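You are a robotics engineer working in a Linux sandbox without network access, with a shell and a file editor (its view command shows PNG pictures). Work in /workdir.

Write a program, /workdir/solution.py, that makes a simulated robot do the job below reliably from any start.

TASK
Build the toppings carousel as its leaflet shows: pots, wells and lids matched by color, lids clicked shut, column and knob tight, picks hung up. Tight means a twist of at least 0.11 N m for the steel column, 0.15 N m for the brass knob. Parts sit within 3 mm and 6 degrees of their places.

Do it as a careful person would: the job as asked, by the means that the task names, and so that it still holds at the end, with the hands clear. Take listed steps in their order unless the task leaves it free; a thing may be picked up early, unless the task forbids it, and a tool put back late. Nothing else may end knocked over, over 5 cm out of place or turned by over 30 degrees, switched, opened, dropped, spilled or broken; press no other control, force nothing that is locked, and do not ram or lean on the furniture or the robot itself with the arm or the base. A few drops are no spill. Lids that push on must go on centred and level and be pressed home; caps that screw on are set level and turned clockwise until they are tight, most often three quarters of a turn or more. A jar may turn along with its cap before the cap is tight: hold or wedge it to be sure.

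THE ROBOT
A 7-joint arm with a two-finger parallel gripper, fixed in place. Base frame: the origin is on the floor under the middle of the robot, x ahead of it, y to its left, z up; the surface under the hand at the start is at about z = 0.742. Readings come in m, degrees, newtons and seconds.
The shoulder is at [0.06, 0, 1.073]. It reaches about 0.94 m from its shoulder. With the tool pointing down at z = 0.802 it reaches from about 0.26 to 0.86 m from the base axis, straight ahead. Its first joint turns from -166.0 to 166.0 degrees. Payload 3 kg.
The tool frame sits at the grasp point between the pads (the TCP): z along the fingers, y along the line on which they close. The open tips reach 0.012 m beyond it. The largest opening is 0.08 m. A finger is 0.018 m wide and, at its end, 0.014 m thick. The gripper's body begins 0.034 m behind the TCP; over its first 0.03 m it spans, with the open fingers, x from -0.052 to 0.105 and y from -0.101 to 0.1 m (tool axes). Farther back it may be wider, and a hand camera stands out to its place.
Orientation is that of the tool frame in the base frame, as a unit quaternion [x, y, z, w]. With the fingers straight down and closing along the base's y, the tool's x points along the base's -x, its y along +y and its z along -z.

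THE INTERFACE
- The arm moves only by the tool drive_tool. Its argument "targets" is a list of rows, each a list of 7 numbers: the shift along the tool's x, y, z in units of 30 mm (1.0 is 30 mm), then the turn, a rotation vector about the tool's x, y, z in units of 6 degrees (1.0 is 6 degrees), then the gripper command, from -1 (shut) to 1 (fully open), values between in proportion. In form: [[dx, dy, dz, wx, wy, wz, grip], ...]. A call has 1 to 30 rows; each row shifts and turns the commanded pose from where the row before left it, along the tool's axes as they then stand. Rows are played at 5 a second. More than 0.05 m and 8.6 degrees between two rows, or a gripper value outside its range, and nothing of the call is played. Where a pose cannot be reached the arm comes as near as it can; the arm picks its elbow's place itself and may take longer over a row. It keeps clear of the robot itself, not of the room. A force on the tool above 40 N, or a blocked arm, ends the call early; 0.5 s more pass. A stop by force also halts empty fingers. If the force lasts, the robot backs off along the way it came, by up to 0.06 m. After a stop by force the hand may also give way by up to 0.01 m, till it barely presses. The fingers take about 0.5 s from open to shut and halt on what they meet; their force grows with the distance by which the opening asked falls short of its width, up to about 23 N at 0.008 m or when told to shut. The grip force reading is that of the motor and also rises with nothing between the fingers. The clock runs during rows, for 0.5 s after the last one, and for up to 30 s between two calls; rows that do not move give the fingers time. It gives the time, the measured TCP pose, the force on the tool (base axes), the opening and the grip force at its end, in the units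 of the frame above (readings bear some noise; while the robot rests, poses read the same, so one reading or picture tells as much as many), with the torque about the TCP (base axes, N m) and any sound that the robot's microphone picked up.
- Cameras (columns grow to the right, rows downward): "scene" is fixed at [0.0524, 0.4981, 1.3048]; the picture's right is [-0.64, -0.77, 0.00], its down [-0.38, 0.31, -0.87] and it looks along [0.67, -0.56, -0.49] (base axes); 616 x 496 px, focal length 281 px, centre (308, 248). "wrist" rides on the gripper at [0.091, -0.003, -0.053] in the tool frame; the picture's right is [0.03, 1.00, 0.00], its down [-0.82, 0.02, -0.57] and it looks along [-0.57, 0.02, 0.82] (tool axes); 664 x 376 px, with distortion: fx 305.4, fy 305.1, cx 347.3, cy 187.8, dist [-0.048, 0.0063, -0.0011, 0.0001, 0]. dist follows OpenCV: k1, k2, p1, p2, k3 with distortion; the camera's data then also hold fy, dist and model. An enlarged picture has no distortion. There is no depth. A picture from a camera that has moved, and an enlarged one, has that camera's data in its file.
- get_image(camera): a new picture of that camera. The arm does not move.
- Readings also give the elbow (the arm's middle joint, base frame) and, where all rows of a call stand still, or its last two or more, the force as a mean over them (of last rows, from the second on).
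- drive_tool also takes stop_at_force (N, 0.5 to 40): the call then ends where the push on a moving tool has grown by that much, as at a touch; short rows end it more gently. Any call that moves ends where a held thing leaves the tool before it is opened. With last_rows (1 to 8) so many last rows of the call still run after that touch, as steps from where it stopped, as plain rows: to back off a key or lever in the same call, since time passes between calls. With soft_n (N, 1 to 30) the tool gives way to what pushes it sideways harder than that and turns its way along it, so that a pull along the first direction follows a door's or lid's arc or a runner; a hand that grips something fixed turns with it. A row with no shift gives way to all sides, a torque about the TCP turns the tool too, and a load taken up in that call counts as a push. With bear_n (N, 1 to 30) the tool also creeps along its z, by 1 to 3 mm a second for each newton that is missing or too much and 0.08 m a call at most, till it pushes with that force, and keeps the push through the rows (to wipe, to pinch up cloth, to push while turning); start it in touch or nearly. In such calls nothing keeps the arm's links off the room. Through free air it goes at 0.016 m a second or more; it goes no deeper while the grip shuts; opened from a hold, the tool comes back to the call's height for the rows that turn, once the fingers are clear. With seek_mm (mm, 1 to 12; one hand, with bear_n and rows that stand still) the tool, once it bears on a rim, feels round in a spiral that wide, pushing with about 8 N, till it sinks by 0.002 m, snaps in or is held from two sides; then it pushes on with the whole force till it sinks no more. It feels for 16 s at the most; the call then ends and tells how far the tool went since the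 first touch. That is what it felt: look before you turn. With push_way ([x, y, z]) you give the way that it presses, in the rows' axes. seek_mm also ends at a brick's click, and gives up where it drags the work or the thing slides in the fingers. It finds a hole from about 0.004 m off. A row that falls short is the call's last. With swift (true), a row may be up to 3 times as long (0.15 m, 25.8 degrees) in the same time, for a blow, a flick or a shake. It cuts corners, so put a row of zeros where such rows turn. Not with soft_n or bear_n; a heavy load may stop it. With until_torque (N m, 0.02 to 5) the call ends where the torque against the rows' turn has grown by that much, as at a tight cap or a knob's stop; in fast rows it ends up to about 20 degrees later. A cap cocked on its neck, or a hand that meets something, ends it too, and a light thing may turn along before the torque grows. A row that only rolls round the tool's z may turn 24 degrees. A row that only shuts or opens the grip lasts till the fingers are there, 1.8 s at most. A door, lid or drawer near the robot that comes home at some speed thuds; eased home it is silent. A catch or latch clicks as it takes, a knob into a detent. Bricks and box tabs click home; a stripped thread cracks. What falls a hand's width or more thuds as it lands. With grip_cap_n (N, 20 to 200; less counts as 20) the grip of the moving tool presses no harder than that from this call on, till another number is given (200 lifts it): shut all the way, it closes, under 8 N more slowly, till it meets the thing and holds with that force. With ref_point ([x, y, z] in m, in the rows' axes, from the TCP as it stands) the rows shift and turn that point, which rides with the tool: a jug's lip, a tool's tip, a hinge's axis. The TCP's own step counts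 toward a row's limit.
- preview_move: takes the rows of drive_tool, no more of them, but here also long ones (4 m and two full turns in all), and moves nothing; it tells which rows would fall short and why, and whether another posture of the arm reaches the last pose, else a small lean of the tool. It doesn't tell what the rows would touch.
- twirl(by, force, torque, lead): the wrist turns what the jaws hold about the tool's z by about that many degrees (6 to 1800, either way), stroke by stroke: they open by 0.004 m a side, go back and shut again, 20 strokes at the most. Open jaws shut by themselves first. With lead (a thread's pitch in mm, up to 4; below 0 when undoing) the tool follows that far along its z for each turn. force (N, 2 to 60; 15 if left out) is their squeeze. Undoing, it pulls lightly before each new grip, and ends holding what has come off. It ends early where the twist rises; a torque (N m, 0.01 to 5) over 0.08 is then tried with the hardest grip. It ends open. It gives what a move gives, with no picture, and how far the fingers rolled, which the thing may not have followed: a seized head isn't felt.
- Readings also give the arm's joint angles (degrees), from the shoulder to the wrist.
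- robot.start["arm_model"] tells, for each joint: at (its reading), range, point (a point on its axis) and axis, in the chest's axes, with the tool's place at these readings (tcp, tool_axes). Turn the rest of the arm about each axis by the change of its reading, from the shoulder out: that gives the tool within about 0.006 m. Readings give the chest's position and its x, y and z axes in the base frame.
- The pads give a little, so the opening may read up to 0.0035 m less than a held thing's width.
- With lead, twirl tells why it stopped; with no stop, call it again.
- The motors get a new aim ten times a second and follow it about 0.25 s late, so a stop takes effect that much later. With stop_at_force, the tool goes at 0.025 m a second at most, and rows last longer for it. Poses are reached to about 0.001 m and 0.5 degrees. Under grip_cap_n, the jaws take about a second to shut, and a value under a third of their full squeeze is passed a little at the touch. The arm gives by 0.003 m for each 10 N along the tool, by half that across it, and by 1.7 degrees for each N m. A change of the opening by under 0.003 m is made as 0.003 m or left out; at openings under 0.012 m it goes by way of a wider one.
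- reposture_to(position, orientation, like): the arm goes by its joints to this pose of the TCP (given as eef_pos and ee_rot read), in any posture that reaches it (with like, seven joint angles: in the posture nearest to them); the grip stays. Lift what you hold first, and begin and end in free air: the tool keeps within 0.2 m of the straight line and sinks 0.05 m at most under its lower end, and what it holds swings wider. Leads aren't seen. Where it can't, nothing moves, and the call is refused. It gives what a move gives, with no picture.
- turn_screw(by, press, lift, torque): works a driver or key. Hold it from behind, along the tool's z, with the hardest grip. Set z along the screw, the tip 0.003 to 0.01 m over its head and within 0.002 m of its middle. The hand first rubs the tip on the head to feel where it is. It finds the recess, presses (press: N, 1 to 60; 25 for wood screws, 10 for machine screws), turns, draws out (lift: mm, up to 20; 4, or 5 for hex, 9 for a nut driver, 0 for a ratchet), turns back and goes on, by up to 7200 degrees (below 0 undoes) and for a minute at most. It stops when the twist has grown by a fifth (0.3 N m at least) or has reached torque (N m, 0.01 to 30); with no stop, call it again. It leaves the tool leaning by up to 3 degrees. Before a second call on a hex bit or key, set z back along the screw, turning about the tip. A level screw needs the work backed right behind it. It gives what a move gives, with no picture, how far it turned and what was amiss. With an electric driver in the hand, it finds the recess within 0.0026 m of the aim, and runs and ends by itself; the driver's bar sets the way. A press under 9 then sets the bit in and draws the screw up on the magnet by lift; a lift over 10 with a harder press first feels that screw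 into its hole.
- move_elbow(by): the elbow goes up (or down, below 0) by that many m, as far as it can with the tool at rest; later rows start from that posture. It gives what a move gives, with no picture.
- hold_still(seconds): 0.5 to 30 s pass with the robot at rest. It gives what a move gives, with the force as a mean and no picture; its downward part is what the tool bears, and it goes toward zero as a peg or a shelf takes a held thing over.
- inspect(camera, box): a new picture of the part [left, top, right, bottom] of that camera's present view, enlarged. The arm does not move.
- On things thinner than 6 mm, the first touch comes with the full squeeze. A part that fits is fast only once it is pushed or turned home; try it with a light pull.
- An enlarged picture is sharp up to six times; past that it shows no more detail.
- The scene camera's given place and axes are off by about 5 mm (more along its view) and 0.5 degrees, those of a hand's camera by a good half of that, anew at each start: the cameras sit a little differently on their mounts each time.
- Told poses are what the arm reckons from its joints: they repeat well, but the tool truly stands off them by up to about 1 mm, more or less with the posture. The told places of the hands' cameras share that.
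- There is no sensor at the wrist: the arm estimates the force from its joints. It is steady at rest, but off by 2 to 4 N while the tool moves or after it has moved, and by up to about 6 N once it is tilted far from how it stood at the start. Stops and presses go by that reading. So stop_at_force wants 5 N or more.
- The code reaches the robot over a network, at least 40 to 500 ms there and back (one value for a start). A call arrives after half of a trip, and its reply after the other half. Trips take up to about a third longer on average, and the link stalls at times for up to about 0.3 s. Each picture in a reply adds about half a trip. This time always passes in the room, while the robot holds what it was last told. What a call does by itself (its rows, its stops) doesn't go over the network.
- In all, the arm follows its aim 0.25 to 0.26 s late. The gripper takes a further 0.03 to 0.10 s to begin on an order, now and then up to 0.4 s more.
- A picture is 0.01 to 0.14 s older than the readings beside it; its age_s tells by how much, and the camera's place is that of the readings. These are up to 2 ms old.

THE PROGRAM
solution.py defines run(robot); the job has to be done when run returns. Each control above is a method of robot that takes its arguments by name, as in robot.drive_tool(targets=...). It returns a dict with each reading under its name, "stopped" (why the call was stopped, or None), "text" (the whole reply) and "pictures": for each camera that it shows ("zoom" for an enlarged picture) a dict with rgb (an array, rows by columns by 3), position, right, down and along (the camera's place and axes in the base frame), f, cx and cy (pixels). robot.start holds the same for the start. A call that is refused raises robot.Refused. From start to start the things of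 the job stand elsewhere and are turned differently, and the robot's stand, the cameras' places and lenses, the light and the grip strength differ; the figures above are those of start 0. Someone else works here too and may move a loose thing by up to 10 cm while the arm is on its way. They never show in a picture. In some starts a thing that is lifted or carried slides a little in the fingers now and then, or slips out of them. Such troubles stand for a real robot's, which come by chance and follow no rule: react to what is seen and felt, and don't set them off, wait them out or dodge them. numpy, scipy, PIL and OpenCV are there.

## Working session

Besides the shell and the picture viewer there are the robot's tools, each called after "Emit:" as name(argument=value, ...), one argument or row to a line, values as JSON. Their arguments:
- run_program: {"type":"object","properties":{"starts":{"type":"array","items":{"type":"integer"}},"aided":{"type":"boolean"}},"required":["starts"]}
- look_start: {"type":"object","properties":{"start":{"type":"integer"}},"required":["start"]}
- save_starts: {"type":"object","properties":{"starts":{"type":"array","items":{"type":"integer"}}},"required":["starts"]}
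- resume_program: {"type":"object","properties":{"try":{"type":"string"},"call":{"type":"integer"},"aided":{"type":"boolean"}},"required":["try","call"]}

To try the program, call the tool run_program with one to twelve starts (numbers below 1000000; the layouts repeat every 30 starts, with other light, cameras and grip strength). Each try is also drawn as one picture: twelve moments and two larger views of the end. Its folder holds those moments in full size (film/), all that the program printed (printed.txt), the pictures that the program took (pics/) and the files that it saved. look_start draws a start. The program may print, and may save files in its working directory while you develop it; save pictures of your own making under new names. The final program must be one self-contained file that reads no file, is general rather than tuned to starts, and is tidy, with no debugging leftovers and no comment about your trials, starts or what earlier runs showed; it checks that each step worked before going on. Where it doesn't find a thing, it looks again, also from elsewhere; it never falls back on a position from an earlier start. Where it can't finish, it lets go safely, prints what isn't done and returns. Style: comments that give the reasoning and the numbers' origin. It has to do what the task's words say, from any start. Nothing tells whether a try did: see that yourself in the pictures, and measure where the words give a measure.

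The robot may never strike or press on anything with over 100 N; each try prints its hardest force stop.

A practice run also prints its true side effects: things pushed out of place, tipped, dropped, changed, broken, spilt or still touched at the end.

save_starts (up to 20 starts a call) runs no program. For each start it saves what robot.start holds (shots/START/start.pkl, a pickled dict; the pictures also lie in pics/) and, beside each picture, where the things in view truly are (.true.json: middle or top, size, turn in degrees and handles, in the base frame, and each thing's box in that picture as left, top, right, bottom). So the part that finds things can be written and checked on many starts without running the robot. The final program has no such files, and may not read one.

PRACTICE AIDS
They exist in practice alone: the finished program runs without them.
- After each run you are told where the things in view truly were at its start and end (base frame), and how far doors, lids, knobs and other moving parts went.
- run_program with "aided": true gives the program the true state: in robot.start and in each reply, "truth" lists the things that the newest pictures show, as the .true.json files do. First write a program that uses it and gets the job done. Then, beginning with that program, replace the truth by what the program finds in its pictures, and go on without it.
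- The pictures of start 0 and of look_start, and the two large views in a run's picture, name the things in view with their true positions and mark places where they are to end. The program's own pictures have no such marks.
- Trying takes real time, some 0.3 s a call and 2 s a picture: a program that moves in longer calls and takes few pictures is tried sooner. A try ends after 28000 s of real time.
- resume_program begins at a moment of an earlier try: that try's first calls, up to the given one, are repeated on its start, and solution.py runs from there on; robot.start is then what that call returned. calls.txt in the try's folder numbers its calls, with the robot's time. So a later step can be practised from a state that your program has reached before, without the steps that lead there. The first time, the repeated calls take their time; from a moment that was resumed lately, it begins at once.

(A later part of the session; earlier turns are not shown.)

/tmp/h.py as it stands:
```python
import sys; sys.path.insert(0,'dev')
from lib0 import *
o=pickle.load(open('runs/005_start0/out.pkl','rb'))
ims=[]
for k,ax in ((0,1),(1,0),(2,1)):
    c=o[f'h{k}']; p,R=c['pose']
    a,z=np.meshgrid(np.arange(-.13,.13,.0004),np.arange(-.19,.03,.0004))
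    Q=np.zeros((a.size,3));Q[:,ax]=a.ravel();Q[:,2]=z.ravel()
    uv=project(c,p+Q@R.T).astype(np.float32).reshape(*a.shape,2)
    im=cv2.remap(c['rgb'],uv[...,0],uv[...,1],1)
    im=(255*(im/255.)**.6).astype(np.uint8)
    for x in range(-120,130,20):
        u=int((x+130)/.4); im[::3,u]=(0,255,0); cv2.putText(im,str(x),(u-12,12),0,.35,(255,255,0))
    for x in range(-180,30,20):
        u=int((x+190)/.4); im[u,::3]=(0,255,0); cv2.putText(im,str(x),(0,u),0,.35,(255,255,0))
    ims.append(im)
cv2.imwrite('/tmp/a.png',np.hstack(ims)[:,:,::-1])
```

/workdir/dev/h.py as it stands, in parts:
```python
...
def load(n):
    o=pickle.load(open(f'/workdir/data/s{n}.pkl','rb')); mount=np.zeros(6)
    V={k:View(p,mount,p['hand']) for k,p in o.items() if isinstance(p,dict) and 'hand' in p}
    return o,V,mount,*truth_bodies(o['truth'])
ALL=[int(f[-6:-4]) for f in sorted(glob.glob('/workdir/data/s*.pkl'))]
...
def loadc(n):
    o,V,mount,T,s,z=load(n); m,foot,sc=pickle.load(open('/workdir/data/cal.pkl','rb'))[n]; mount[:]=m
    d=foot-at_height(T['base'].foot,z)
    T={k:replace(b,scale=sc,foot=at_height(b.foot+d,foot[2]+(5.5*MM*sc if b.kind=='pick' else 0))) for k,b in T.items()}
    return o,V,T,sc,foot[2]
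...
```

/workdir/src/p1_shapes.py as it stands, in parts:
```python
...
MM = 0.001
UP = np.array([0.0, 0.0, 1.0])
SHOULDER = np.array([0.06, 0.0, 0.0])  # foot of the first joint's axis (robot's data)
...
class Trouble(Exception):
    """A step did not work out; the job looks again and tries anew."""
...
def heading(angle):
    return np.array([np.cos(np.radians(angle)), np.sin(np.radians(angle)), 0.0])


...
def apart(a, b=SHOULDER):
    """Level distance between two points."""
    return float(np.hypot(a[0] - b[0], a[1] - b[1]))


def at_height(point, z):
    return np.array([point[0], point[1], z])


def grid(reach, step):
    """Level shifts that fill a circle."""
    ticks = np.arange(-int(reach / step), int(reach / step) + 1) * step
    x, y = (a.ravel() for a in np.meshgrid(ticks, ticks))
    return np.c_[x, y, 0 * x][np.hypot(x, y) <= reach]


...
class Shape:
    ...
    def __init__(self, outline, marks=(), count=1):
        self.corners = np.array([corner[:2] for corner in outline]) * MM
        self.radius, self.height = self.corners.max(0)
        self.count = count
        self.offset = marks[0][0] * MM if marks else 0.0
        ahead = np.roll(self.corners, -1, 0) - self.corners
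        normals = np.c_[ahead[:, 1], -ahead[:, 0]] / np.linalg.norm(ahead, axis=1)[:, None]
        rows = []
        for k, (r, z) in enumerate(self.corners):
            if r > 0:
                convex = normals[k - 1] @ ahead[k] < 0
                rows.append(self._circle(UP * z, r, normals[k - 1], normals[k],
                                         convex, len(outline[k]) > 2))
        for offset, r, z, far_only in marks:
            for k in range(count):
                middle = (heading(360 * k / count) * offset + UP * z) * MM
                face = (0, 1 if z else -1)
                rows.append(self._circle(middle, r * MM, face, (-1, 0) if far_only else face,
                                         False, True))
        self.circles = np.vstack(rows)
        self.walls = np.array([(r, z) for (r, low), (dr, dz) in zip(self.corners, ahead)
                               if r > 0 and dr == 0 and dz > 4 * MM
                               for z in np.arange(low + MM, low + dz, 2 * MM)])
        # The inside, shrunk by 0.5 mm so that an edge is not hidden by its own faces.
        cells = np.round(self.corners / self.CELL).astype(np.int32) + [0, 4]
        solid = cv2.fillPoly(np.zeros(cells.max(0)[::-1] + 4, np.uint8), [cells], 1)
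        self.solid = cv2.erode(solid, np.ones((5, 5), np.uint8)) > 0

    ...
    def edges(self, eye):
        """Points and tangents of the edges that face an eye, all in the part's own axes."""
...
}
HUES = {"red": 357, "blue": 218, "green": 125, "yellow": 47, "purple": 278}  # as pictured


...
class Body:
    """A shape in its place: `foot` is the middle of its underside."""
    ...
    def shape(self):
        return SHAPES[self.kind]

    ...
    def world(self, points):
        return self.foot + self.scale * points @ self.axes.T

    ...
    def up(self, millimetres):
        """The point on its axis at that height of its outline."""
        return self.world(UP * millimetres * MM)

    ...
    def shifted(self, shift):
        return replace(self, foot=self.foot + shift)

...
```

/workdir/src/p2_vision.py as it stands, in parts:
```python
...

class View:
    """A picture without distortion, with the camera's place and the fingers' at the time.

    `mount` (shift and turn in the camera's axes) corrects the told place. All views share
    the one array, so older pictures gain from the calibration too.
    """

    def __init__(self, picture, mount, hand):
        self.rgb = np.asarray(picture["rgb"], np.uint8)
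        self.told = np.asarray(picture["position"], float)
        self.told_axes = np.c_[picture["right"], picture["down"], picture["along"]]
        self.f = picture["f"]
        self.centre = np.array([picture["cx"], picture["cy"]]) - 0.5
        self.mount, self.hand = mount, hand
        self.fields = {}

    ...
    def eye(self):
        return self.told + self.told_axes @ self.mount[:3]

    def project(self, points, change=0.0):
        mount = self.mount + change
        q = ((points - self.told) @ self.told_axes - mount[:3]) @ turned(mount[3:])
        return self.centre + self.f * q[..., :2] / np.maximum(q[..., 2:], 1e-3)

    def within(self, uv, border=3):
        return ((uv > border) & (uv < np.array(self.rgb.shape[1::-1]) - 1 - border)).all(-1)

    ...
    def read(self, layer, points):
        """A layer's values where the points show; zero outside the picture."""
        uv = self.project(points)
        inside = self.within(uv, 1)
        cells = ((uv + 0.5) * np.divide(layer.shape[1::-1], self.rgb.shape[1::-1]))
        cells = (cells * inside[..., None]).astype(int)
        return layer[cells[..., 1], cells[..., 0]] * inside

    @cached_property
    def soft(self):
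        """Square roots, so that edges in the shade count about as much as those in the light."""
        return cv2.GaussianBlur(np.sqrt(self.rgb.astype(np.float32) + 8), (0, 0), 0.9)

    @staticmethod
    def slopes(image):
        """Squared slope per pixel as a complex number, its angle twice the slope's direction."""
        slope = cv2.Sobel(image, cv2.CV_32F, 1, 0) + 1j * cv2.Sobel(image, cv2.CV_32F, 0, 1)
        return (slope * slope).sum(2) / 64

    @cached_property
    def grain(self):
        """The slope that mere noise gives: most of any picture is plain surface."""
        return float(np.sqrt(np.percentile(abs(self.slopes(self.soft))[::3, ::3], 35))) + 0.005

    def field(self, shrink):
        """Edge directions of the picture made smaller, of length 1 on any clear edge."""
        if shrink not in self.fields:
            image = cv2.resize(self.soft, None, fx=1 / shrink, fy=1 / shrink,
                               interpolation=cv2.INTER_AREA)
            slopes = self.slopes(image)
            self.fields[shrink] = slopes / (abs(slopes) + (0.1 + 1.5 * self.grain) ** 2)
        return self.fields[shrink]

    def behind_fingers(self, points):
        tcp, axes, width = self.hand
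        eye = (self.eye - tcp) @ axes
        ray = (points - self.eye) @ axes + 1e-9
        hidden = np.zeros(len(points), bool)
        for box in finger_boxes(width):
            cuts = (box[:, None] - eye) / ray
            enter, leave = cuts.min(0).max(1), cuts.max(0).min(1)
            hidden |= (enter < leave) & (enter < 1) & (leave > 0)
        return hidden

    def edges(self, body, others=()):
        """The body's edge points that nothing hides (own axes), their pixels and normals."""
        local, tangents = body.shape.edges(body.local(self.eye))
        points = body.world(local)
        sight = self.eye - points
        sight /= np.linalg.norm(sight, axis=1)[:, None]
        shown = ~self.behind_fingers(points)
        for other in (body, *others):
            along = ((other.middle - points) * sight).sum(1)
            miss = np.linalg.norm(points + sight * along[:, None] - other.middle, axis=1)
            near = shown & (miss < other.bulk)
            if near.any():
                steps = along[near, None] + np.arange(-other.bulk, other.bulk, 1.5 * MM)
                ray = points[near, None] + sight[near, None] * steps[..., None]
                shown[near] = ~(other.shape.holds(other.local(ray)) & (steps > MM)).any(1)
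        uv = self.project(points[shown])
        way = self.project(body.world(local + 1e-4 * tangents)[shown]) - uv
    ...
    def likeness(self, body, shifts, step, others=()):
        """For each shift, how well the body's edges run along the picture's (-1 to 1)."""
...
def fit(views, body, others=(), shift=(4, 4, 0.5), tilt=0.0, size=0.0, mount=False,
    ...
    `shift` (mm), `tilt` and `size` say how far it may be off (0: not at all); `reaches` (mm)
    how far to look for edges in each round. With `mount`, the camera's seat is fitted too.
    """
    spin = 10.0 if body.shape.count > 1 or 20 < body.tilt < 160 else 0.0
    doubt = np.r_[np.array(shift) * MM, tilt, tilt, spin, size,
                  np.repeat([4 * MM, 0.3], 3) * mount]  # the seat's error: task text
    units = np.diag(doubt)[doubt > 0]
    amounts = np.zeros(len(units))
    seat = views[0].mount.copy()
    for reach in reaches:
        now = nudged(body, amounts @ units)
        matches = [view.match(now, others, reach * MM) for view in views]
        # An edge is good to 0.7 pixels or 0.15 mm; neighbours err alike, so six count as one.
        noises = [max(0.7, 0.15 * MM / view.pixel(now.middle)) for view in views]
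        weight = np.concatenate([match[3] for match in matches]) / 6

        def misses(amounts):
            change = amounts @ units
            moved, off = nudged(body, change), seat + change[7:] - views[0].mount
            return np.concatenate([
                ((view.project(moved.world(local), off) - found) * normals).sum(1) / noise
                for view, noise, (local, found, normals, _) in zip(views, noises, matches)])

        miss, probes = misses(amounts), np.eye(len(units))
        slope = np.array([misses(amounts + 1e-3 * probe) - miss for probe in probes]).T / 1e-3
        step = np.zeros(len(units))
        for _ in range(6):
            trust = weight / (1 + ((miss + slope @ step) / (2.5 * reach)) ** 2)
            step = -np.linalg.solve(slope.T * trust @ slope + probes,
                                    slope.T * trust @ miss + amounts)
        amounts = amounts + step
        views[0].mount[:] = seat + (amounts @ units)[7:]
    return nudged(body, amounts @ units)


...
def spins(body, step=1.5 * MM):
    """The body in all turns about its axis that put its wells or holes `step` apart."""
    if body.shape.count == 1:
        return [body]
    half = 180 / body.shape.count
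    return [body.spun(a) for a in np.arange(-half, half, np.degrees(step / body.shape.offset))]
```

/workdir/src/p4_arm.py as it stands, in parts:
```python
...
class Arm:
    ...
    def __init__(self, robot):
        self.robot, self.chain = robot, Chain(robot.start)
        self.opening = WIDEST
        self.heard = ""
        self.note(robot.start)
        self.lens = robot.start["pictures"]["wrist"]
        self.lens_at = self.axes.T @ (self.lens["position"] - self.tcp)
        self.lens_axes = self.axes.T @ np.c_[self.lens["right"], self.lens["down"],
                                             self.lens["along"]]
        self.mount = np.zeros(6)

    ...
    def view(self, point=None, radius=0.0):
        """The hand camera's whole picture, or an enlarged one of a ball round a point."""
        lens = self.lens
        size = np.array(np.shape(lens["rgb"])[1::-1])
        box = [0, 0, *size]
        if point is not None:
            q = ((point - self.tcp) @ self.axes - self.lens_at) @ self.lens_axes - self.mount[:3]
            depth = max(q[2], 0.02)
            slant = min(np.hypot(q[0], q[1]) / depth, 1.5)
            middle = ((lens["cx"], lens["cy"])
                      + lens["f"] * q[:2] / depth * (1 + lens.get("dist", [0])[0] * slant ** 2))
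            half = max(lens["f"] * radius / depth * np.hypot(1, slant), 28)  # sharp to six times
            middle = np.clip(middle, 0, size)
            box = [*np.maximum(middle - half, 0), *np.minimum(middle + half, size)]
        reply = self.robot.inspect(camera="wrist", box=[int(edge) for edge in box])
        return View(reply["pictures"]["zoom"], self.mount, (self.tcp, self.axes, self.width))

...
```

View /tmp/a.png

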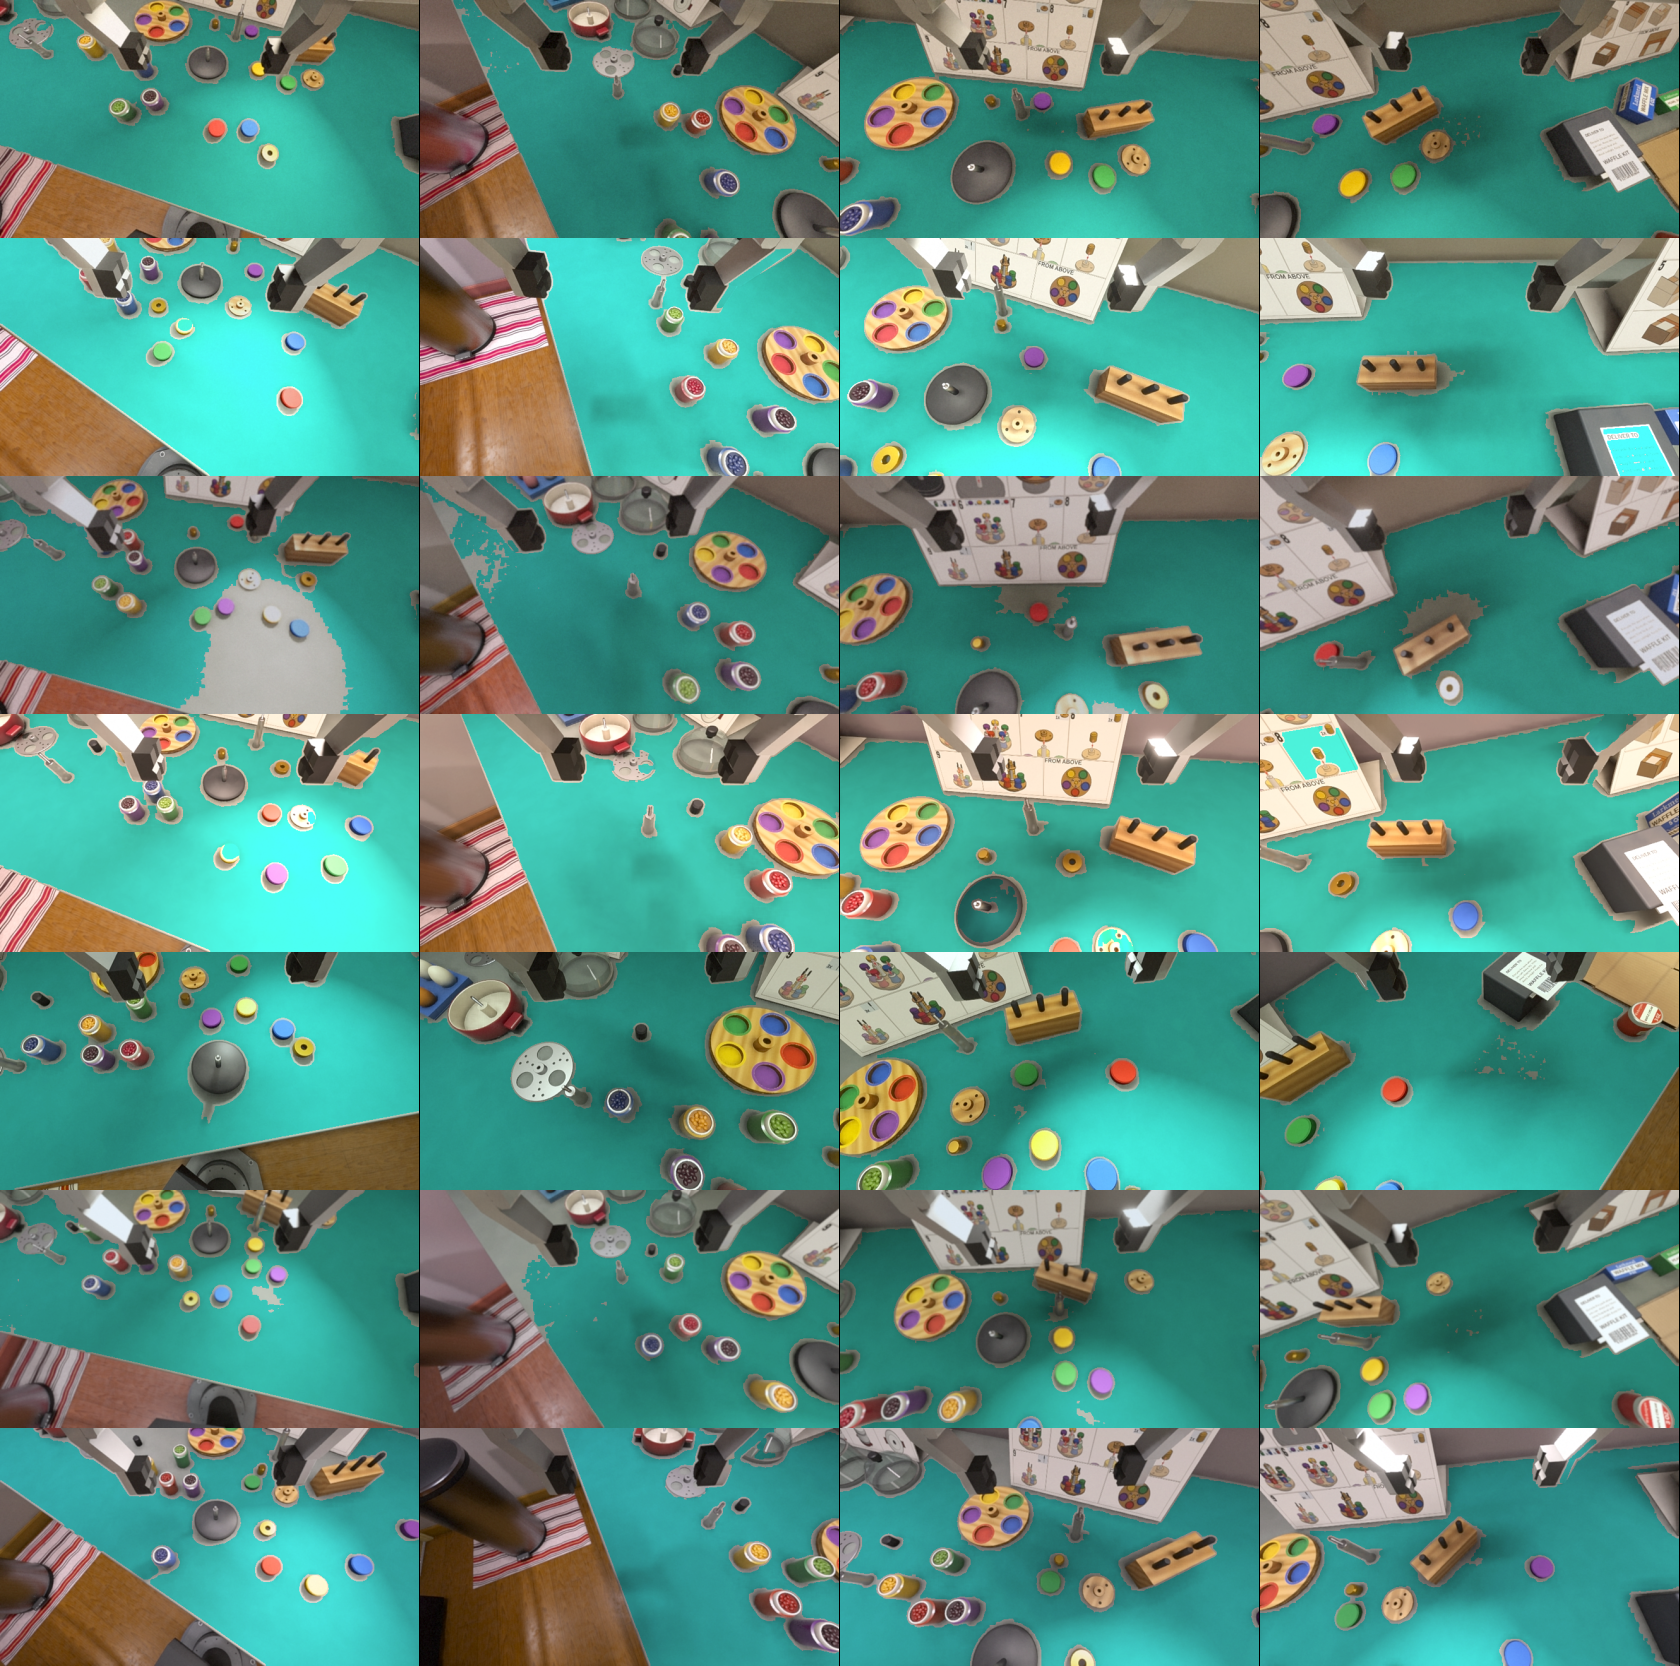

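```bash
cd /workdir && python3 - <<'E'
s=open('src/p2_vision.py').read()
s=s.replace('''class View:
    """A picture without distortion, with the camera's place and the fingers' at the time.

    `mount` (shift and turn in the camera's axes) corrects the told place. All views share
    the one array, so older pictures gain from the calibration too.
    """

    def __init__(self, picture, mount, hand):''','''class Camera:
    """What is learnt about the hand camera; older pictures gain from it too."""

    def __init__(self):
        self.mount = np.zeros(6)  # shift and turn off its told place, in its own axes
        self.white = np.ones(3, np.float32)  # the grey table's colour, to undo the colour cast


class View:
    """A picture without distortion, with the camera's place and the fingers' at the time."""

    def __init__(self, picture, camera, hand):''')
s=s.replace("self.mount, self.hand = mount, hand","self.camera, self.hand = camera, hand")
s=s.replace("self.told_axes @ self.mount[:3]","self.told_axes @ self.camera.mount[:3]").replace("mount = self.mount + change","mount = self.camera.mount + change")
s=s.replace("seat = views[0].mount.copy()","camera = views[0].camera\n    seat = camera.mount").replace("change[7:] - views[0].mount","change[7:] - camera.mount").replace("views[0].mount[:] = seat","camera.mount = seat")
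s=s.replace('''    def behind_fingers(self, points):''','''    @cached_property
    def blurred(self):
        return cv2.GaussianBlur(self.rgb.astype(np.float32), (0, 0), 1.3) + 1

    @cached_property
    def hsv(self):
        return cv2.split(cv2.cvtColor(self.blurred / self.camera.white, cv2.COLOR_RGB2HSV))

    @cached_property
    def bare(self):
        """Where a whole picture shows bare table: wide grey stretches without an edge."""
        slope = np.sqrt(abs(self.slopes(np.log(self.blurred + 12))))
        plain = (slope < 0.025 + 3 * np.percentile(slope, 30)) & (self.hsv[1] < 0.22)
        labels, _ = ndimage.label(ndimage.binary_opening(plain, np.ones((5, 5))))
        return (np.bincount(labels.ravel())[labels] > 0.05 * labels.size) & (labels > 0)

    def painted(self, paint):
        """Where the picture may show a thing of that paint."""
        hue, saturation, value = self.hsv
        level = np.median(value)
        if paint == "black":
            return value < 0.45 * level
        if paint == "grey":
            return (saturation < 0.25) & (value < 1.1 * level) & ~self.bare
        low, high = HUES[paint]
        found = ((hue - low) % 360 < high - low) & (saturation > 0.25)
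        if paint == "yellow":  # yellow, wood and brass burn out to white under a lamp
            found |= (saturation <= 0.25) & (value > 0.97 * value.max()) & (value > 1.2 * level)
        return found

    def covered(self, bodies):
        """Where these bodies show, with a border for their blurred edges."""
        mask = np.zeros(self.rgb.shape[:2], np.uint8)
        for body in bodies:
            uv = self.project(body.world(body.shape.skin))
            if self.within(uv).any():
                cv2.fillConvexPoly(mask, cv2.convexHull(uv.clip(-999, 1999).astype(np.int32)), 1)
        return cv2.dilate(mask, np.ones((11, 11), np.uint8)) > 0

    def shows(self, points):
        shown = self.within(self.project(points))
        shown[shown] = ~self.behind_fingers(points[shown])
        return shown

    def behind_fingers(self, points):''')
open('src/p2_vision.py','w').write(s)
s=open('src/p1_shapes.py').read()
s=s.replace('''        # The inside, shrunk''','''        self.skin = np.array([  # points all over it, 6 mm apart at most
            heading(angle) * r + UP * z
            for corner, way in zip(self.corners, ahead)
            for r, z in np.linspace(corner, corner + way, int(np.hypot(*way) / 0.006) + 1, False)
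            for angle in np.linspace(0, 360, int(r / MM) + 2, False)])
        # The inside, shrunk''')
s=s.replace('''HUES = {"red": 357, "blue": 218, "green": 125, "yellow": 47, "purple": 278}  # as pictured
''','''# The stretch of each part's height (mm) that shows its paint best.
CORES = {"base": (10, 16), "ring": (4, 12), "turntable": (8, 14), "column": (20, 80),
         "pot": (10, 35), "lid": (5, 12), "hanger": (3, 6), "knob": (6, 20), "pick": (62, 80)}
HUES = {"red": (-25, 16), "blue": (195, 252), "green": (66, 175), "yellow": (16, 66),
        "purple": (252, 325)}
PAINTS = {"base": "grey", "ring": "yellow", "turntable": "yellow", "column": "grey",
          "hanger": "yellow", "knob": "yellow",  # wood and brass have the hue of yellow
          **{f"{colour} {kind}": colour for kind in ("pot", "lid") for colour in HUES},
          **{f"{which} pick": "black" for which in ("first", "second", "third")}}


def kind_of(name):
    return name.split()[-1]
''')
open('src/p1_shapes.py','w').write(s)
s=open('src/p4_arm.py').read()
s=s.replace("self.mount = np.zeros(6)","self.camera = Camera()").replace("- self.mount[:3]","- self.camera.mount[:3]").replace('["zoom"], self.mount,','["zoom"], self.camera,')
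open('src/p4_arm.py','w').write(s)
s=open('dev/h.py').read()
s=s.replace("mount=np.zeros(6)","mount=Camera()").replace("mount[:]=m","mount.mount=m")
s=s.replace("    return o,V,mount,*truth","    c=V['first'].blurred[:250,150:500].reshape(-1,3); mount.white=np.median(c/c[:,1:2],0)\n    return o,V,mount,*truth")
open('dev/h.py','w').write(s)
E
cat > src/p3_table.py <<'E'


# ---------------------------------------------------------------- the table

CELL = 5 * MM
PLAN = np.stack(np.meshgrid(np.arange(-0.3, 1.1, CELL), np.arange(-1.0, 1.0, CELL), [0.0],
                            indexing="ij"), -1)[:, :, 0]  # all that the hand may come near
OUT = np.linalg.norm(PLAN - SHOULDER, axis=-1)


def blotches(views, paint, heights, radius, area, count):
    """The likeliest places for a thing of that paint and radius: there the paint shows at all
    the heights, in all views, and not round about."""
    painted, seen = np.zeros((2, *area.shape), np.float32)
    for view in views:
        mask = view.painted(paint)
        for z in heights:
            shown = view.shows(PLAN[area] + UP * z)
            painted[area] += shown & view.read(mask, PLAN[area] + UP * z)
            seen[area] += shown
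    share = painted / (seen + 0.5)
    heat = (ndimage.gaussian_filter(share, 0.6 * radius / CELL)
            - 0.8 * ndimage.gaussian_filter(share, (radius + 0.012) / CELL))
    peaks = area & (heat > 0.04) & (heat == ndimage.maximum_filter(heat, 7))
    return PLAN[peaks][np.argsort(-heat[peaks])[:count]]


def core_of(body):
    return np.array([body.up(height) for height in np.linspace(*CORES[body.kind], 3)])


def candidates(views, paint, poses, area, count=10):
    """(score, body) for the best of these poses at each blotch, judged by its edges in the
    four nearest views that show it."""
    found, step = [], 2 * MM
    core = core_of(poses[0])
    shifts = grid(0.008 + 0.4 * poses[0].radius + apart(core[0], core[1]), step)
    for place in blotches(views, paint, core[:, 2], poses[0].radius, area, count):
        around = place + UP * core[1, 2] + grid(poses[0].radius, 0.7 * poses[0].radius)
        near = sorted((view for view in views if view.shows(around).mean() > 0.7),
                      key=lambda view: np.linalg.norm(view.eye - around[0]))[:4]
        bodies = [pose.shifted(at_height(place - core_of(pose)[1], 0)) for pose in poses]
        if near:
            scores = np.sum([[view.likeness(body, shifts, step) for body in bodies]
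                             for view in near], 0) / (len(near) + 0.3)  # more views, more trust
            which, where = np.unravel_index(scores.argmax(), scores.shape)
            found.append((scores.max(), bodies[which].shifted(shifts[where])))
    return found


def carve(views, bodies, table):
    """Heights of all on the table but these bodies; NaN where the views don't reach.

    A spot in the air is empty if bare table shows through it, or if most views have only
    the known bodies there. Things stand on the table, so the lowest empty spot counts.
    """
    heights = np.full(OUT.shape, np.nan)
    known = [view.covered(bodies) for view in views]
    bare = [ndimage.binary_dilation(view.bare, iterations=3) for view in views]
    solid = OUT < 1.1
    for z in np.arange(0, 0.2, 0.01):
        points = PLAN[solid] + UP * (table + z)
        seen, free, other = np.zeros((3, len(points)))
        for view, bare_mask, known_mask in zip(views, bare, known):
            shown = view.shows(points)
            seen += shown
            free += shown & view.read(bare_mask, points)
            other += shown & ~view.read(known_mask | bare_mask, points)
        heights[solid] = np.where(seen > 0, z, heights[solid])
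        filled = (free <= 0.15 * seen) & (other > 0.5 * seen)
        if z == 0:  # the floor beside the table is no bare table, and no obstacle either
            cells = np.argwhere(solid)[free > 0.5 * seen][:, ::-1].astype(np.int32)
            top = cv2.fillConvexPoly(np.zeros(OUT.shape, np.uint8), cv2.convexHull(cells), 1)
            filled &= (ndimage.binary_erosion(top, iterations=3) | (OUT > 0.7))[solid]
        solid[solid] = filled
    return heights
E
cat > /tmp/c.py <<'E'
exec(open('/workdir/dev/h.py').read())
import collections
S=collections.defaultdict(list); found={}
for n in ALL[int(sys.argv[1])::2]:
    o,V,T,s,z=loadc(n); t=time.time(); vs=[v for k,v in V.items() if k[0] in 'wf']
    area=(OUT>.2)&(OUT<.95); F={}
    for name,paint in PAINTS.items():
        k=kind_of(name)
        if k=='pick' and name[0]!='f': continue
        b=Body(k,UP*(z+(5.5*MM*s if k=='pick' else 0)),np.eye(3),s)
        c=sorted(candidates(vs,paint,spins(b,4*MM) if k=='turntable' else [b],area,3 if k in('turntable','base') else 10),key=lambda c:-c[0])
        m=3 if k=='pick' else 1
        for j in range(m): F[name+str(j)]=(k,c[j][1].foot,c[j][1].axes,s)
        tr=[q for kk,q in T.items() if kk==name or (k=='pick' and q.kind==k)]
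        if tr:
            e=[min(apart(x[1].foot,q.foot) for x in c[:m]) for q in tr]
            if max(e)>.005: print(n,name,'WRONG',[(round(float(x[0]),2),int(min(apart(x[1].foot,q.foot) for q in tr)*1000)) for x in c[:5]])
        S[name].append((c[m-1][0],c[m][0] if len(c)>m else 0))
        if k in('turntable','base'): area=area&(np.linalg.norm((PLAN-c[0][1].foot)[...,:2],axis=-1)>c[0][1].radius)
    pickle.dump(F,open(f'data/f{n}.pk','wb'))
print(time.time()-t)
for k,a in S.items():
    a=np.array(a); print('%-11s'%k,np.percentile(a[:,0],[0,50]),np.percentile(a[:,1],[50,100]),'gap %.2f'%(a[:,0]-a[:,1]).min())
E
export OMP_NUM_THREADS=1 OPENBLAS_NUM_THREADS=1; python3 /tmp/c.py 0 > /tmp/o0 2>&1 & python3 /tmp/c.py 1 >/tmp/o1 2>&1; wait; cat /tmp/o0 /tmp/o1
```

```text
30 turntable WRONG [(0.11, 845), (0.11, 1026), (0.06, 926)]
30 column WRONG [(0.46, 586), (0.42, 2), (0.42, 603), (0.36, 493), (0.23, 678)]
30 hanger WRONG [(0.39, 230), (0.37, 251), (0.28, 441), (0.18, 339), (0.18, 318)]
30 first pick WRONG [(0.36, 1047), (0.27, 901), (0.25, 577), (0.22, 661), (0.22, 1)]
32 turntable WRONG [(0.12, 1098), (0.1, 764), (0.06, 1054)]
32 hanger WRONG [(0.39, 171), (0.27, 456), (0.23, 561), (0.18, 379), (0.16, 281)]
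32 first pick WRONG [(0.44, 583), (0.44, 882), (0.41, 0), (0.37, 1), (0.3, 2)]
34 turntable WRONG [(0.15, 503), (0.15, 814), (0.13, 604)]
34 hanger WRONG [(0.43, 156), (0.24, 960), (0.23, 549), (0.18, 500), (0.16, 940)]
34 yellow pot WRONG [(0.27, 447), (0.24, 504), (0.19, 1012), (0.16, 152), (0.15, 430)]
34 first pick WRONG [(0.39, 632), (0.39, 353), (0.31, 651), (0.26, 1049), (0.15, 1020)]
36 ring WRONG [(0.67, 259), (0.41, 590), (0.38, 277), (0.29, 935), (0.28, 482)]
36 turntable WRONG [(0.11, 831), (0.09, 1133), (0.08, 1025)]
36 first pick WRONG [(0.34, 728), (0.33, 1031), (0.3, 1), (0.3, 0), (0.12, 540)]
38 turntable WRONG [(0.12, 452), (0.1, 848)]
38 first pick WRONG [(0.36, 600), (0.29, 575), (0.27, 745), (0.22, 658), (0.22, 701)]
40 ring WRONG [(0.44, 395), (0.36, 169), (0.27, 423), (0.27, 312), (0.24, 387)]
40 turntable WRONG [(0.12, 1105), (0.12, 618), (0.08, 995)]
40 yellow pot WRONG [(0.24, 461), (0.21, 549), (0.18, 555), (0.16, 638), (0.13, 788)]
40 first pick WRONG [(0.5, 613), (0.4, 753), (0.35, 709), (0.31, 2), (0.26, 632)]
42 first pick WRONG [(0.44, 2), (0.43, 1271), (0.33, 2), (0.3, 739), (0.29, 697)]
44 ring WRONG [(0.35, 630), (0.28, 473), (0.28, 1050), (0.25, 526), (0.22, 982)]
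44 turntable WRONG [(0.11, 1105), (0.1, 839), (0.08, 1000)]
44 hanger WRONG [(0.25, 918), (0.25, 520), (0.18, 862), (0.17, 245), (0.16, 244)]
44 first pick WRONG [(0.42, 545), (0.38, 717), (0.34, 570), (0.28, 0), (0.27, 2)]
46 ring WRONG [(0.65, 173), (0.44, 474), (0.33, 871), (0.29, 373), (0.29, 126)]
46 turntable WRONG [(0.11, 1157), (0.09, 906), (0.08, 894)]
46 hanger WRONG [(0.39, 282), (0.3, 606), (0.29, 511), (0.26, 185), (0.22, 1002)]
46 first pick WRONG [(0.36, 1), (0.36, 564), (0.33, 924), (0.29, 531), (0.25, 1)]
48 ring WRONG [(0.61, 161), (0.41, 471), (0.35, 339), (0.24, 489), (0.22, 238)]
48 turntable WRONG [(0.15, 371), (0.14, 644), (0.09, 1023)]
48 column WRONG [(0.41, 592), (0.4, 694), (0.36, 676), (0.28, 559), (0.28, 613)]
48 first pick WRONG [(0.35, 978), (0.35, 640), (0.34, 891), (0.3, 446), (0.26, 756)]
50 hanger WRONG [(0.34, 233), (0.24, 281), (0.23, 911), (0.22, 257), (0.19, 254)]
50 first pick WRONG [(0.42, 757), (0.31, 591), (0.24, 2), (0.15, 648), (0.13, 624)]
53 turntable WRONG [(0.12, 1117), (0.1, 858), (0.08, 1081)]
53 hanger WRONG [(0.32, 404), (0.25, 544), (0.19, 345), (0.17, 387), (0.14, 338)]
53 first pick WRONG [(0.5, 587), (0.35, 694), (0.27, 0), (0.18, 895), (0.03, 894)]
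57 turntable WRONG [(0.12, 592), (0.12, 482), (0.12, 1080)]
57 hanger WRONG [(0.27, 396), (0.24, 398), (0.22, 183), (0.21, 266), (0.15, 857)]
57 first pick WRONG [(0.33, 1), (0.31, 668), (0.29, 1), (0.28, 512), (0.22, 962)]
18.11352038383484
base        [0.56 0.65] [0.14 0.31] gap 0.33
ring        [0.35 0.76] [0.44 0.67] gap 0.07
turntable   [0.11 0.12] [0.1  0.15] gap 0.00
column      [0.41 0.57] [0.42 0.46] gap 0.02
hanger      [0.25 0.39] [0.27 0.4 ] gap 0.01
knob        [0.57 0.72] [0.39 0.52] gap 0.17
red pot     [0.69 0.78] [0.37 0.5 ] gap 0.31
blue pot    [0.71 0.79] [0.34 0.41] gap 0.37
green pot   [0.65 0.73] [0.36 0.44] gap 0.27
yellow pot  [0.24 0.81] [0.28 0.4 ] gap 0.02
purple pot  [0.66 0.78] [0.36 0.48] gap 0.22
red lid     [0.79 0.88] [0.6  0.69] gap 0.16
blue lid    [0.81 0.89] [0.71 0.8 ] gap 0.09
green lid   [0.79 0.85] [0.69 0.85] gap 0.00
yellow lid  [0.47 0.86] [0.5  0.84] gap 0.02
purple lid  [0.77 0.86] [0.61 0.72] gap 0.14
first pick  [0.24 0.31] [0.28 0.37] gap 0.00
31 turntable WRONG [(0.16, 374), (0.13, 803), (0.09, 928)]
31 blue lid WRONG [(0.69, 336), (0.41, 299), (0.31, 261), (0.27, 690), (0.22, 231)]
31 first pick WRONG [(0.37, 579), (0.35, 956), (0.34, 444), (0.29, 663), (0.1, 643)]
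33 turntable WRONG [(0.13, 1251), (0.11, 683), (0.09, 927)]
33 first pick WRONG [(0.31, 0), (0.3, 1), (0.24, 817), (0.24, 1), (0.21, 753)]
35 first pick WRONG [(0.38, 792), (0.35, 988), (0.3, 2), (0.29, 1), (0.27, 599)]
37 ring WRONG [(0.67, 273), (0.42, 369), (0.38, 107), (0.29, 500), (0.28, 380)]
37 first pick WRONG [(0.41, 1), (0.39, 633), (0.39, 560), (0.34, 557), (0.3, 0)]
39 first pick WRONG [(0.42, 402), (0.4, 1049), (0.35, 783), (0.31, 0), (0.25, 2)]
41 first pick WRONG [(0.38, 516), (0.32, 668), (0.21, 604), (0.2, 406), (0.18, 888)]
43 turntable WRONG [(0.13, 1179), (0.1, 639), (0.08, 1012)]
43 hanger WRONG [(0.29, 369), (0.24, 588), (0.21, 506), (0.19, 477), (0.16, 579)]
43 first pick WRONG [(0.36, 589), (0.32, 1), (0.32, 732), (0.28, 2), (0.28, 1)]
45 ring WRONG [(0.34, 464), (0.3, 1070), (0.23, 1093), (0.22, 82), (0.22, 586)]
45 hanger WRONG [(0.24, 149), (0.23, 926), (0.23, 317), (0.16, 865), (0.15, 645)]
45 first pick WRONG [(0.36, 514), (0.35, 0), (0.19, 904), (0.17, 539), (0.08, 485)]
47 ring WRONG [(0.42, 483), (0.4, 244), (0.38, 413), (0.26, 365), (0.26, 370)]
47 first pick WRONG [(0.4, 1085), (0.31, 680), (0.29, 770), (0.28, 690), (0.26, 2)]
49 ring WRONG [(0.68, 265), (0.4, 238), (0.33, 175), (0.3, 367), (0.28, 368)]
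49 first pick WRONG [(0.4, 373), (0.4, 662), (0.36, 1313), (0.33, 2), (0.28, 1)]
51 ring WRONG [(0.34, 225), (0.33, 573), (0.28, 707), (0.26, 91), (0.24, 418)]
51 green lid WRONG [(0.86, 404), (0.86, 1), (0.51, 539), (0.29, 784), (0.19, 228)]
51 first pick WRONG [(0.49, 557), (0.45, 1121), (0.39, 1), (0.34, 1019), (0.31, 1)]
55 turntable WRONG [(0.13, 1173), (0.12, 616), (0.12, 745)]
55 hanger WRONG [(0.22, 570), (0.2, 162), (0.15, 635), (0.14, 224), (0.13, 748)]
55 knob WRONG [(0.47, 336), (0.33, 345), (0.26, 488), (0.21, 704), (0.21, 219)]
55 first pick WRONG [(0.42, 2), (0.39, 550), (0.36, 928), (0.33, 0), (0.31, 1)]
17.190023183822632
base        [0.63 0.66] [0.17 0.23] gap 0.42
ring        [0.34 0.78] [0.43 0.69] gap 0.01
turntable   [0.13 0.78] [0.12 0.14] gap 0.01
column      [0.51 0.58] [0.38 0.46] gap 0.05
hanger      [0.22 0.55] [0.34 0.42] gap 0.01
knob        [0.47 0.72] [0.42 0.47] gap 0.14
red pot     [0.71 0.81] [0.37 0.68] gap 0.14
blue pot    [0.62 0.78] [0.32 0.48] gap 0.18
green pot   [0.67 0.76] [0.32 0.47] gap 0.28
yellow pot  [0.74 0.79] [0.33 0.4 ] gap 0.35
purple pot  [0.63 0.75] [0.37 0.52] gap 0.18
red lid     [0.79 0.87] [0.49 0.67] gap 0.12
blue lid    [0.69 0.87] [0.47 0.77] gap 0.13
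green lid   [0.69 0.84] [0.51 0.86] gap 0.00
yellow lid  [0.37 0.89] [0.63 0.85] gap 0.05
purple lid  [0.81 0.85] [0.44 0.67] gap 0.19
first pick  [0.19 0.33] [0.29 0.34] gap 0.00
```

```bash
cd /workdir && cat > src/p3_table.py <<'E'


# ---------------------------------------------------------------- searching the table

CELL = 5 * MM
PLAN = np.stack(np.meshgrid(np.arange(-0.3, 1.1, CELL), np.arange(-1.0, 1.0, CELL), [0.0],
                            indexing="ij"), -1)[:, :, 0]  # all that the hand may come near


def distances(point):
    return np.hypot(PLAN[..., 0] - point[0], PLAN[..., 1] - point[1])


OUT = distances(SHOULDER)


def core_of(body):
    return np.array([body.up(height) for height in np.linspace(*CORES[body.kind], 3)])


class Survey:
    """Whole pictures from several places, laid over a plan of the table."""

    def __init__(self, views, table):
        self.views, self.table = views, table
        self.bare_masks = [ndimage.binary_dilation(view.bare, iterations=2) for view in views]
        share = self.share(self.bare_masks, [table], OUT < 1.1)
        self.seen, self.bare = share >= 0, share > 0.2
        cells = np.argwhere(share > 0.5)[:, ::-1].astype(np.int32)
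        if not len(cells):
            raise Trouble("no table in sight")
        top = cv2.fillConvexPoly(np.zeros(OUT.shape, np.uint8), cv2.convexHull(cells), 1)
        self.top = ndimage.binary_erosion(top, iterations=3)  # the table, without the floor

    def share(self, masks, heights, area):
        """How often the spots at those heights over each cell fall into their view's mask;
        -1 where no view shows them."""
        hits, seen = np.zeros((2, *OUT.shape))
        for z in heights:
            points = PLAN[area] + UP * z
            for view, mask in zip(self.views, masks):
                shown = view.shows(points)
                hits[area] += shown & view.read(mask, points)
                seen[area] += shown
        return np.where(seen > 0, hits / np.maximum(seen, 1), -1)

    def blotches(self, paint, body, area, count):
        """The likeliest places for such a body: its paint shows there, with bare table about."""
        area = area & self.top & ndimage.binary_dilation(~self.bare, iterations=3)
        share = self.share([view.painted(paint) for view in self.views], core_of(body)[:, 2], area)
        heat = (ndimage.gaussian_filter(share.clip(0), 0.6 * body.radius / CELL)
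                * ndimage.gaussian_filter(self.bare * 1.0, (body.radius + 0.02) / CELL) ** 0.5)
        peaks = area & (heat > 0.08) & (heat == ndimage.maximum_filter(heat, 9))
        return PLAN[peaks][np.argsort(-heat[peaks])[:count]]

    def candidates(self, paint, poses, area, count=14):
        """(score, body) for the best of these poses at each blotch, judged by its edges in the
        four nearest views that show it."""
        found, step, radius, core = [], 2 * MM, poses[0].radius, core_of(poses[0])
        shifts = grid(0.008 + 0.3 * radius + apart(core[0], core[1]), step)
        for place in self.blotches(paint, poses[0], area, count):
            around = place + UP * core[1, 2] + grid(radius, 0.7 * radius)
            near = sorted((view for view in self.views if view.shows(around).mean() > 0.7),
                          key=lambda view: np.linalg.norm(view.eye - around[0]))[:4]
            bodies = [pose.shifted(at_height(place - core_of(pose)[1], 0)) for pose in poses]
            if near:
                scores = np.sum([[view.likeness(body, shifts, step) for body in bodies]
                                 for view in near], 0) / (len(near) + 0.3)  # few views: doubt
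                which, where = np.unravel_index(scores.argmax(), scores.shape)
                found.append((scores.max(), bodies[which].shifted(shifts[where])))
        return found

    def heights(self, bodies):
        """How high things stand on each cell, leaving out these bodies.

        A spot in the air is empty if bare table shows through it, or if most views have only
        the known bodies there. Things stand on the table, so the lowest empty spot counts.
        """
        heights = np.zeros(OUT.shape)
        strange = [~(view.covered(bodies) | bare) for view, bare in zip(self.views, self.bare_masks)]
        solid = (self.top | (OUT > 0.7)) & ~self.bare
        for z in np.arange(0, 0.2, 0.01):
            solid &= self.share(strange, [self.table + z], solid) > 0.5
            solid &= self.share(self.bare_masks, [self.table + z], solid) <= 0.2
            heights[solid] = z + 0.005
        return heights
E
cat > /tmp/c.py <<'E'
exec(open('/workdir/dev/h.py').read())
import collections
S=collections.defaultdict(list); found={}
for n in ALL[int(sys.argv[1])::2]:
    o,V,T,s,z=loadc(n); t=time.time(); vs=[v for k,v in V.items() if k[0] in 'wf']; Su=Survey(vs,z)
    area=(OUT>.2)&(OUT<.95); F={}
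    for name,paint in PAINTS.items():
        k=kind_of(name)
        if k=='pick' and name[0]!='f': continue
        b=Body(k,UP*(z+(5.5*MM*s if k=='pick' else 0)),np.eye(3),s)
        c=sorted(Su.candidates(paint,spins(b,4*MM) if k=='turntable' else [b],area,3 if k in('turntable','base') else 14),key=lambda c:-c[0])
        m=3 if k=='pick' else 1
        c+=[(0,b)]*4
        for j in range(m): F[name+str(j)]=(k,c[j][1].foot,c[j][1].axes,s)
        tr=[q for kk,q in T.items() if kk==name or (k=='pick' and q.kind==k)]
        if tr:
            e=[min(apart(x[1].foot,q.foot) for x in c[:m]) for q in tr]
            if max(e)>.005: print(n,name,'WRONG',' '.join('%.2f@%d'%(x[0],min(apart(x[1].foot,q.foot) for q in tr)*1000) for x in c[:m+3]))
        S[name].append((c[m-1][0],c[m][0]))
        if k in('turntable','base'): area=area&(distances(c[0][1].foot)>c[0][1].radius)
    pickle.dump(F,open(f'data/f{n}.pk','wb'))
print(time.time()-t)
print('; '.join('%s %.2f/%.2f %.2f/%.2f'%(k,*np.percentile(np.array(a)[:,0],[0,50]),*np.percentile(np.array(a)[:,1],[50,100])) for k,a in S.items()))
E
cat > dev/two.sh <<'E'
export OMP_NUM_THREADS=1 OPENBLAS_NUM_THREADS=1; python3 $1 0 > /tmp/o0 2>&1 & python3 $1 1 >/tmp/o1 2>&1; wait; cat /tmp/o0 /tmp/o1
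E
sed -i 's/PAINTS = {"base": "grey", "ring": "yellow", "turntable": "yellow",/PAINTS = {"base": "grey", "turntable": "yellow", "ring": "yellow",/' src/p1*; bash dev/two.sh /tmp/c.py
```

```text
30 first pick WRONG 0.37@409 0.32@1 0.25@35 0.22@1 0.19@0 0.18@395
34 hanger WRONG 0.43@156 0.27@282 0.27@355 0.26@958
34 purple pot WRONG 0.66@5 0.48@362 0.00@617 0.00@617
34 first pick WRONG 0.33@589 0.27@2 0.24@1 0.23@3 0.21@338 0.15@248
36 purple pot WRONG 0.65@5 0.23@410 0.00@550 0.00@550
36 first pick WRONG 0.42@2 0.33@579 0.30@1 0.30@0 0.21@525 0.03@830
38 base WRONG 0.38@5 0.09@583 0.02@568 0.00@525
38 first pick WRONG 0.33@1 0.33@1 0.22@523 0.19@1 0.15@563 0.12@405
40 first pick WRONG 0.31@2 0.29@414 0.23@1 0.22@904 0.16@514 0.12@792
44 red pot WRONG 0.83@170 0.82@0 0.50@416 0.43@875
44 first pick WRONG 0.32@357 0.29@0 0.28@0 0.27@2 0.07@303 0.07@782
46 red pot WRONG 0.80@158 0.74@0 0.35@985 0.26@362
46 first pick WRONG 0.44@1 0.37@0 0.31@35 0.26@0 0.21@533 0.20@387
48 column WRONG 0.52@5 0.31@560 0.23@829 0.23@265
48 red pot WRONG 0.75@81 0.70@0 0.36@895 0.27@474
48 first pick WRONG 0.35@848 0.30@468 0.28@3 0.23@627 0.20@4 0.18@3
53 first pick WRONG 0.29@240 0.29@40 0.27@0 0.25@1 0.22@384 0.21@668
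57 green pot WRONG 0.62@5 0.38@432 0.00@878 0.00@878
6.2144646644592285
base 0.38/0.63 0.18/0.31; turntable 0.79/0.82 0.12/0.15; ring 0.75/0.82 0.61/0.67; column 0.42/0.57 0.36/0.41; hanger 0.43/0.54 0.37/0.45; knob 0.57/0.72 0.44/0.53; red pot 0.73/0.80 0.55/0.82; blue pot 0.71/0.79 0.32/0.41; green pot 0.62/0.73 0.36/0.44; yellow pot 0.76/0.81 0.33/0.40; purple pot 0.65/0.75 0.36/0.48; red lid 0.79/0.88 0.49/0.56; blue lid 0.81/0.89 0.42/0.53; green lid 0.79/0.85 0.48/0.85; yellow lid 0.76/0.86 0.72/0.86; purple lid 0.77/0.86 0.46/0.50; first pick 0.22/0.27 0.23/0.30
31 first pick WRONG 0.44@1 0.33@442 0.29@2 0.26@248 0.26@1 0.22@181
33 first pick WRONG 0.31@1 0.30@1 0.27@934 0.26@168 0.26@586 0.24@1
35 first pick WRONG 0.33@1 0.33@157 0.30@2 0.29@1 0.23@569 0.23@266
39 first pick WRONG 0.44@158 0.33@385 0.31@0 0.25@2 0.21@0 0.17@563
41 first pick WRONG 0.43@508 0.41@1083 0.23@906 0.19@415 0.17@230 0.17@804
43 turntable WRONG 0.12@635 0.12@1184 0.09@615 0.00@859
43 first pick WRONG 0.45@605 0.42@1257 0.39@442 0.36@1068 0.30@1026 0.25@965
45 first pick WRONG 0.38@517 0.35@0 0.26@1 0.22@508 0.21@227 0.16@473
47 first pick WRONG 0.34@710 0.26@1 0.25@1 0.23@0 0.23@672 0.06@885
49 first pick WRONG 0.38@419 0.33@2 0.28@1 0.19@1008 0.17@2 0.15@609
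55 knob WRONG 0.47@336 0.39@1 0.32@345 0.28@421
6.908802270889282
base 0.63/0.66 0.12/0.29; turntable 0.12/0.80 0.13/0.17; ring 0.77/0.82 0.66/0.69; column 0.51/0.58 0.37/0.41; hanger 0.47/0.56 0.36/0.42; knob 0.47/0.72 0.43/0.48; red pot 0.71/0.81 0.52/0.80; blue pot 0.62/0.78 0.33/0.48; green pot 0.67/0.76 0.31/0.47; yellow pot 0.74/0.79 0.36/0.43; purple pot 0.63/0.72 0.34/0.52; red lid 0.79/0.87 0.50/0.58; blue lid 0.83/0.88 0.45/0.70; green lid 0.69/0.84 0.44/0.63; yellow lid 0.85/0.89 0.80/0.85; purple lid 0.81/0.85 0.42/0.58; first pick 0.23/0.29 0.23/0.36
```

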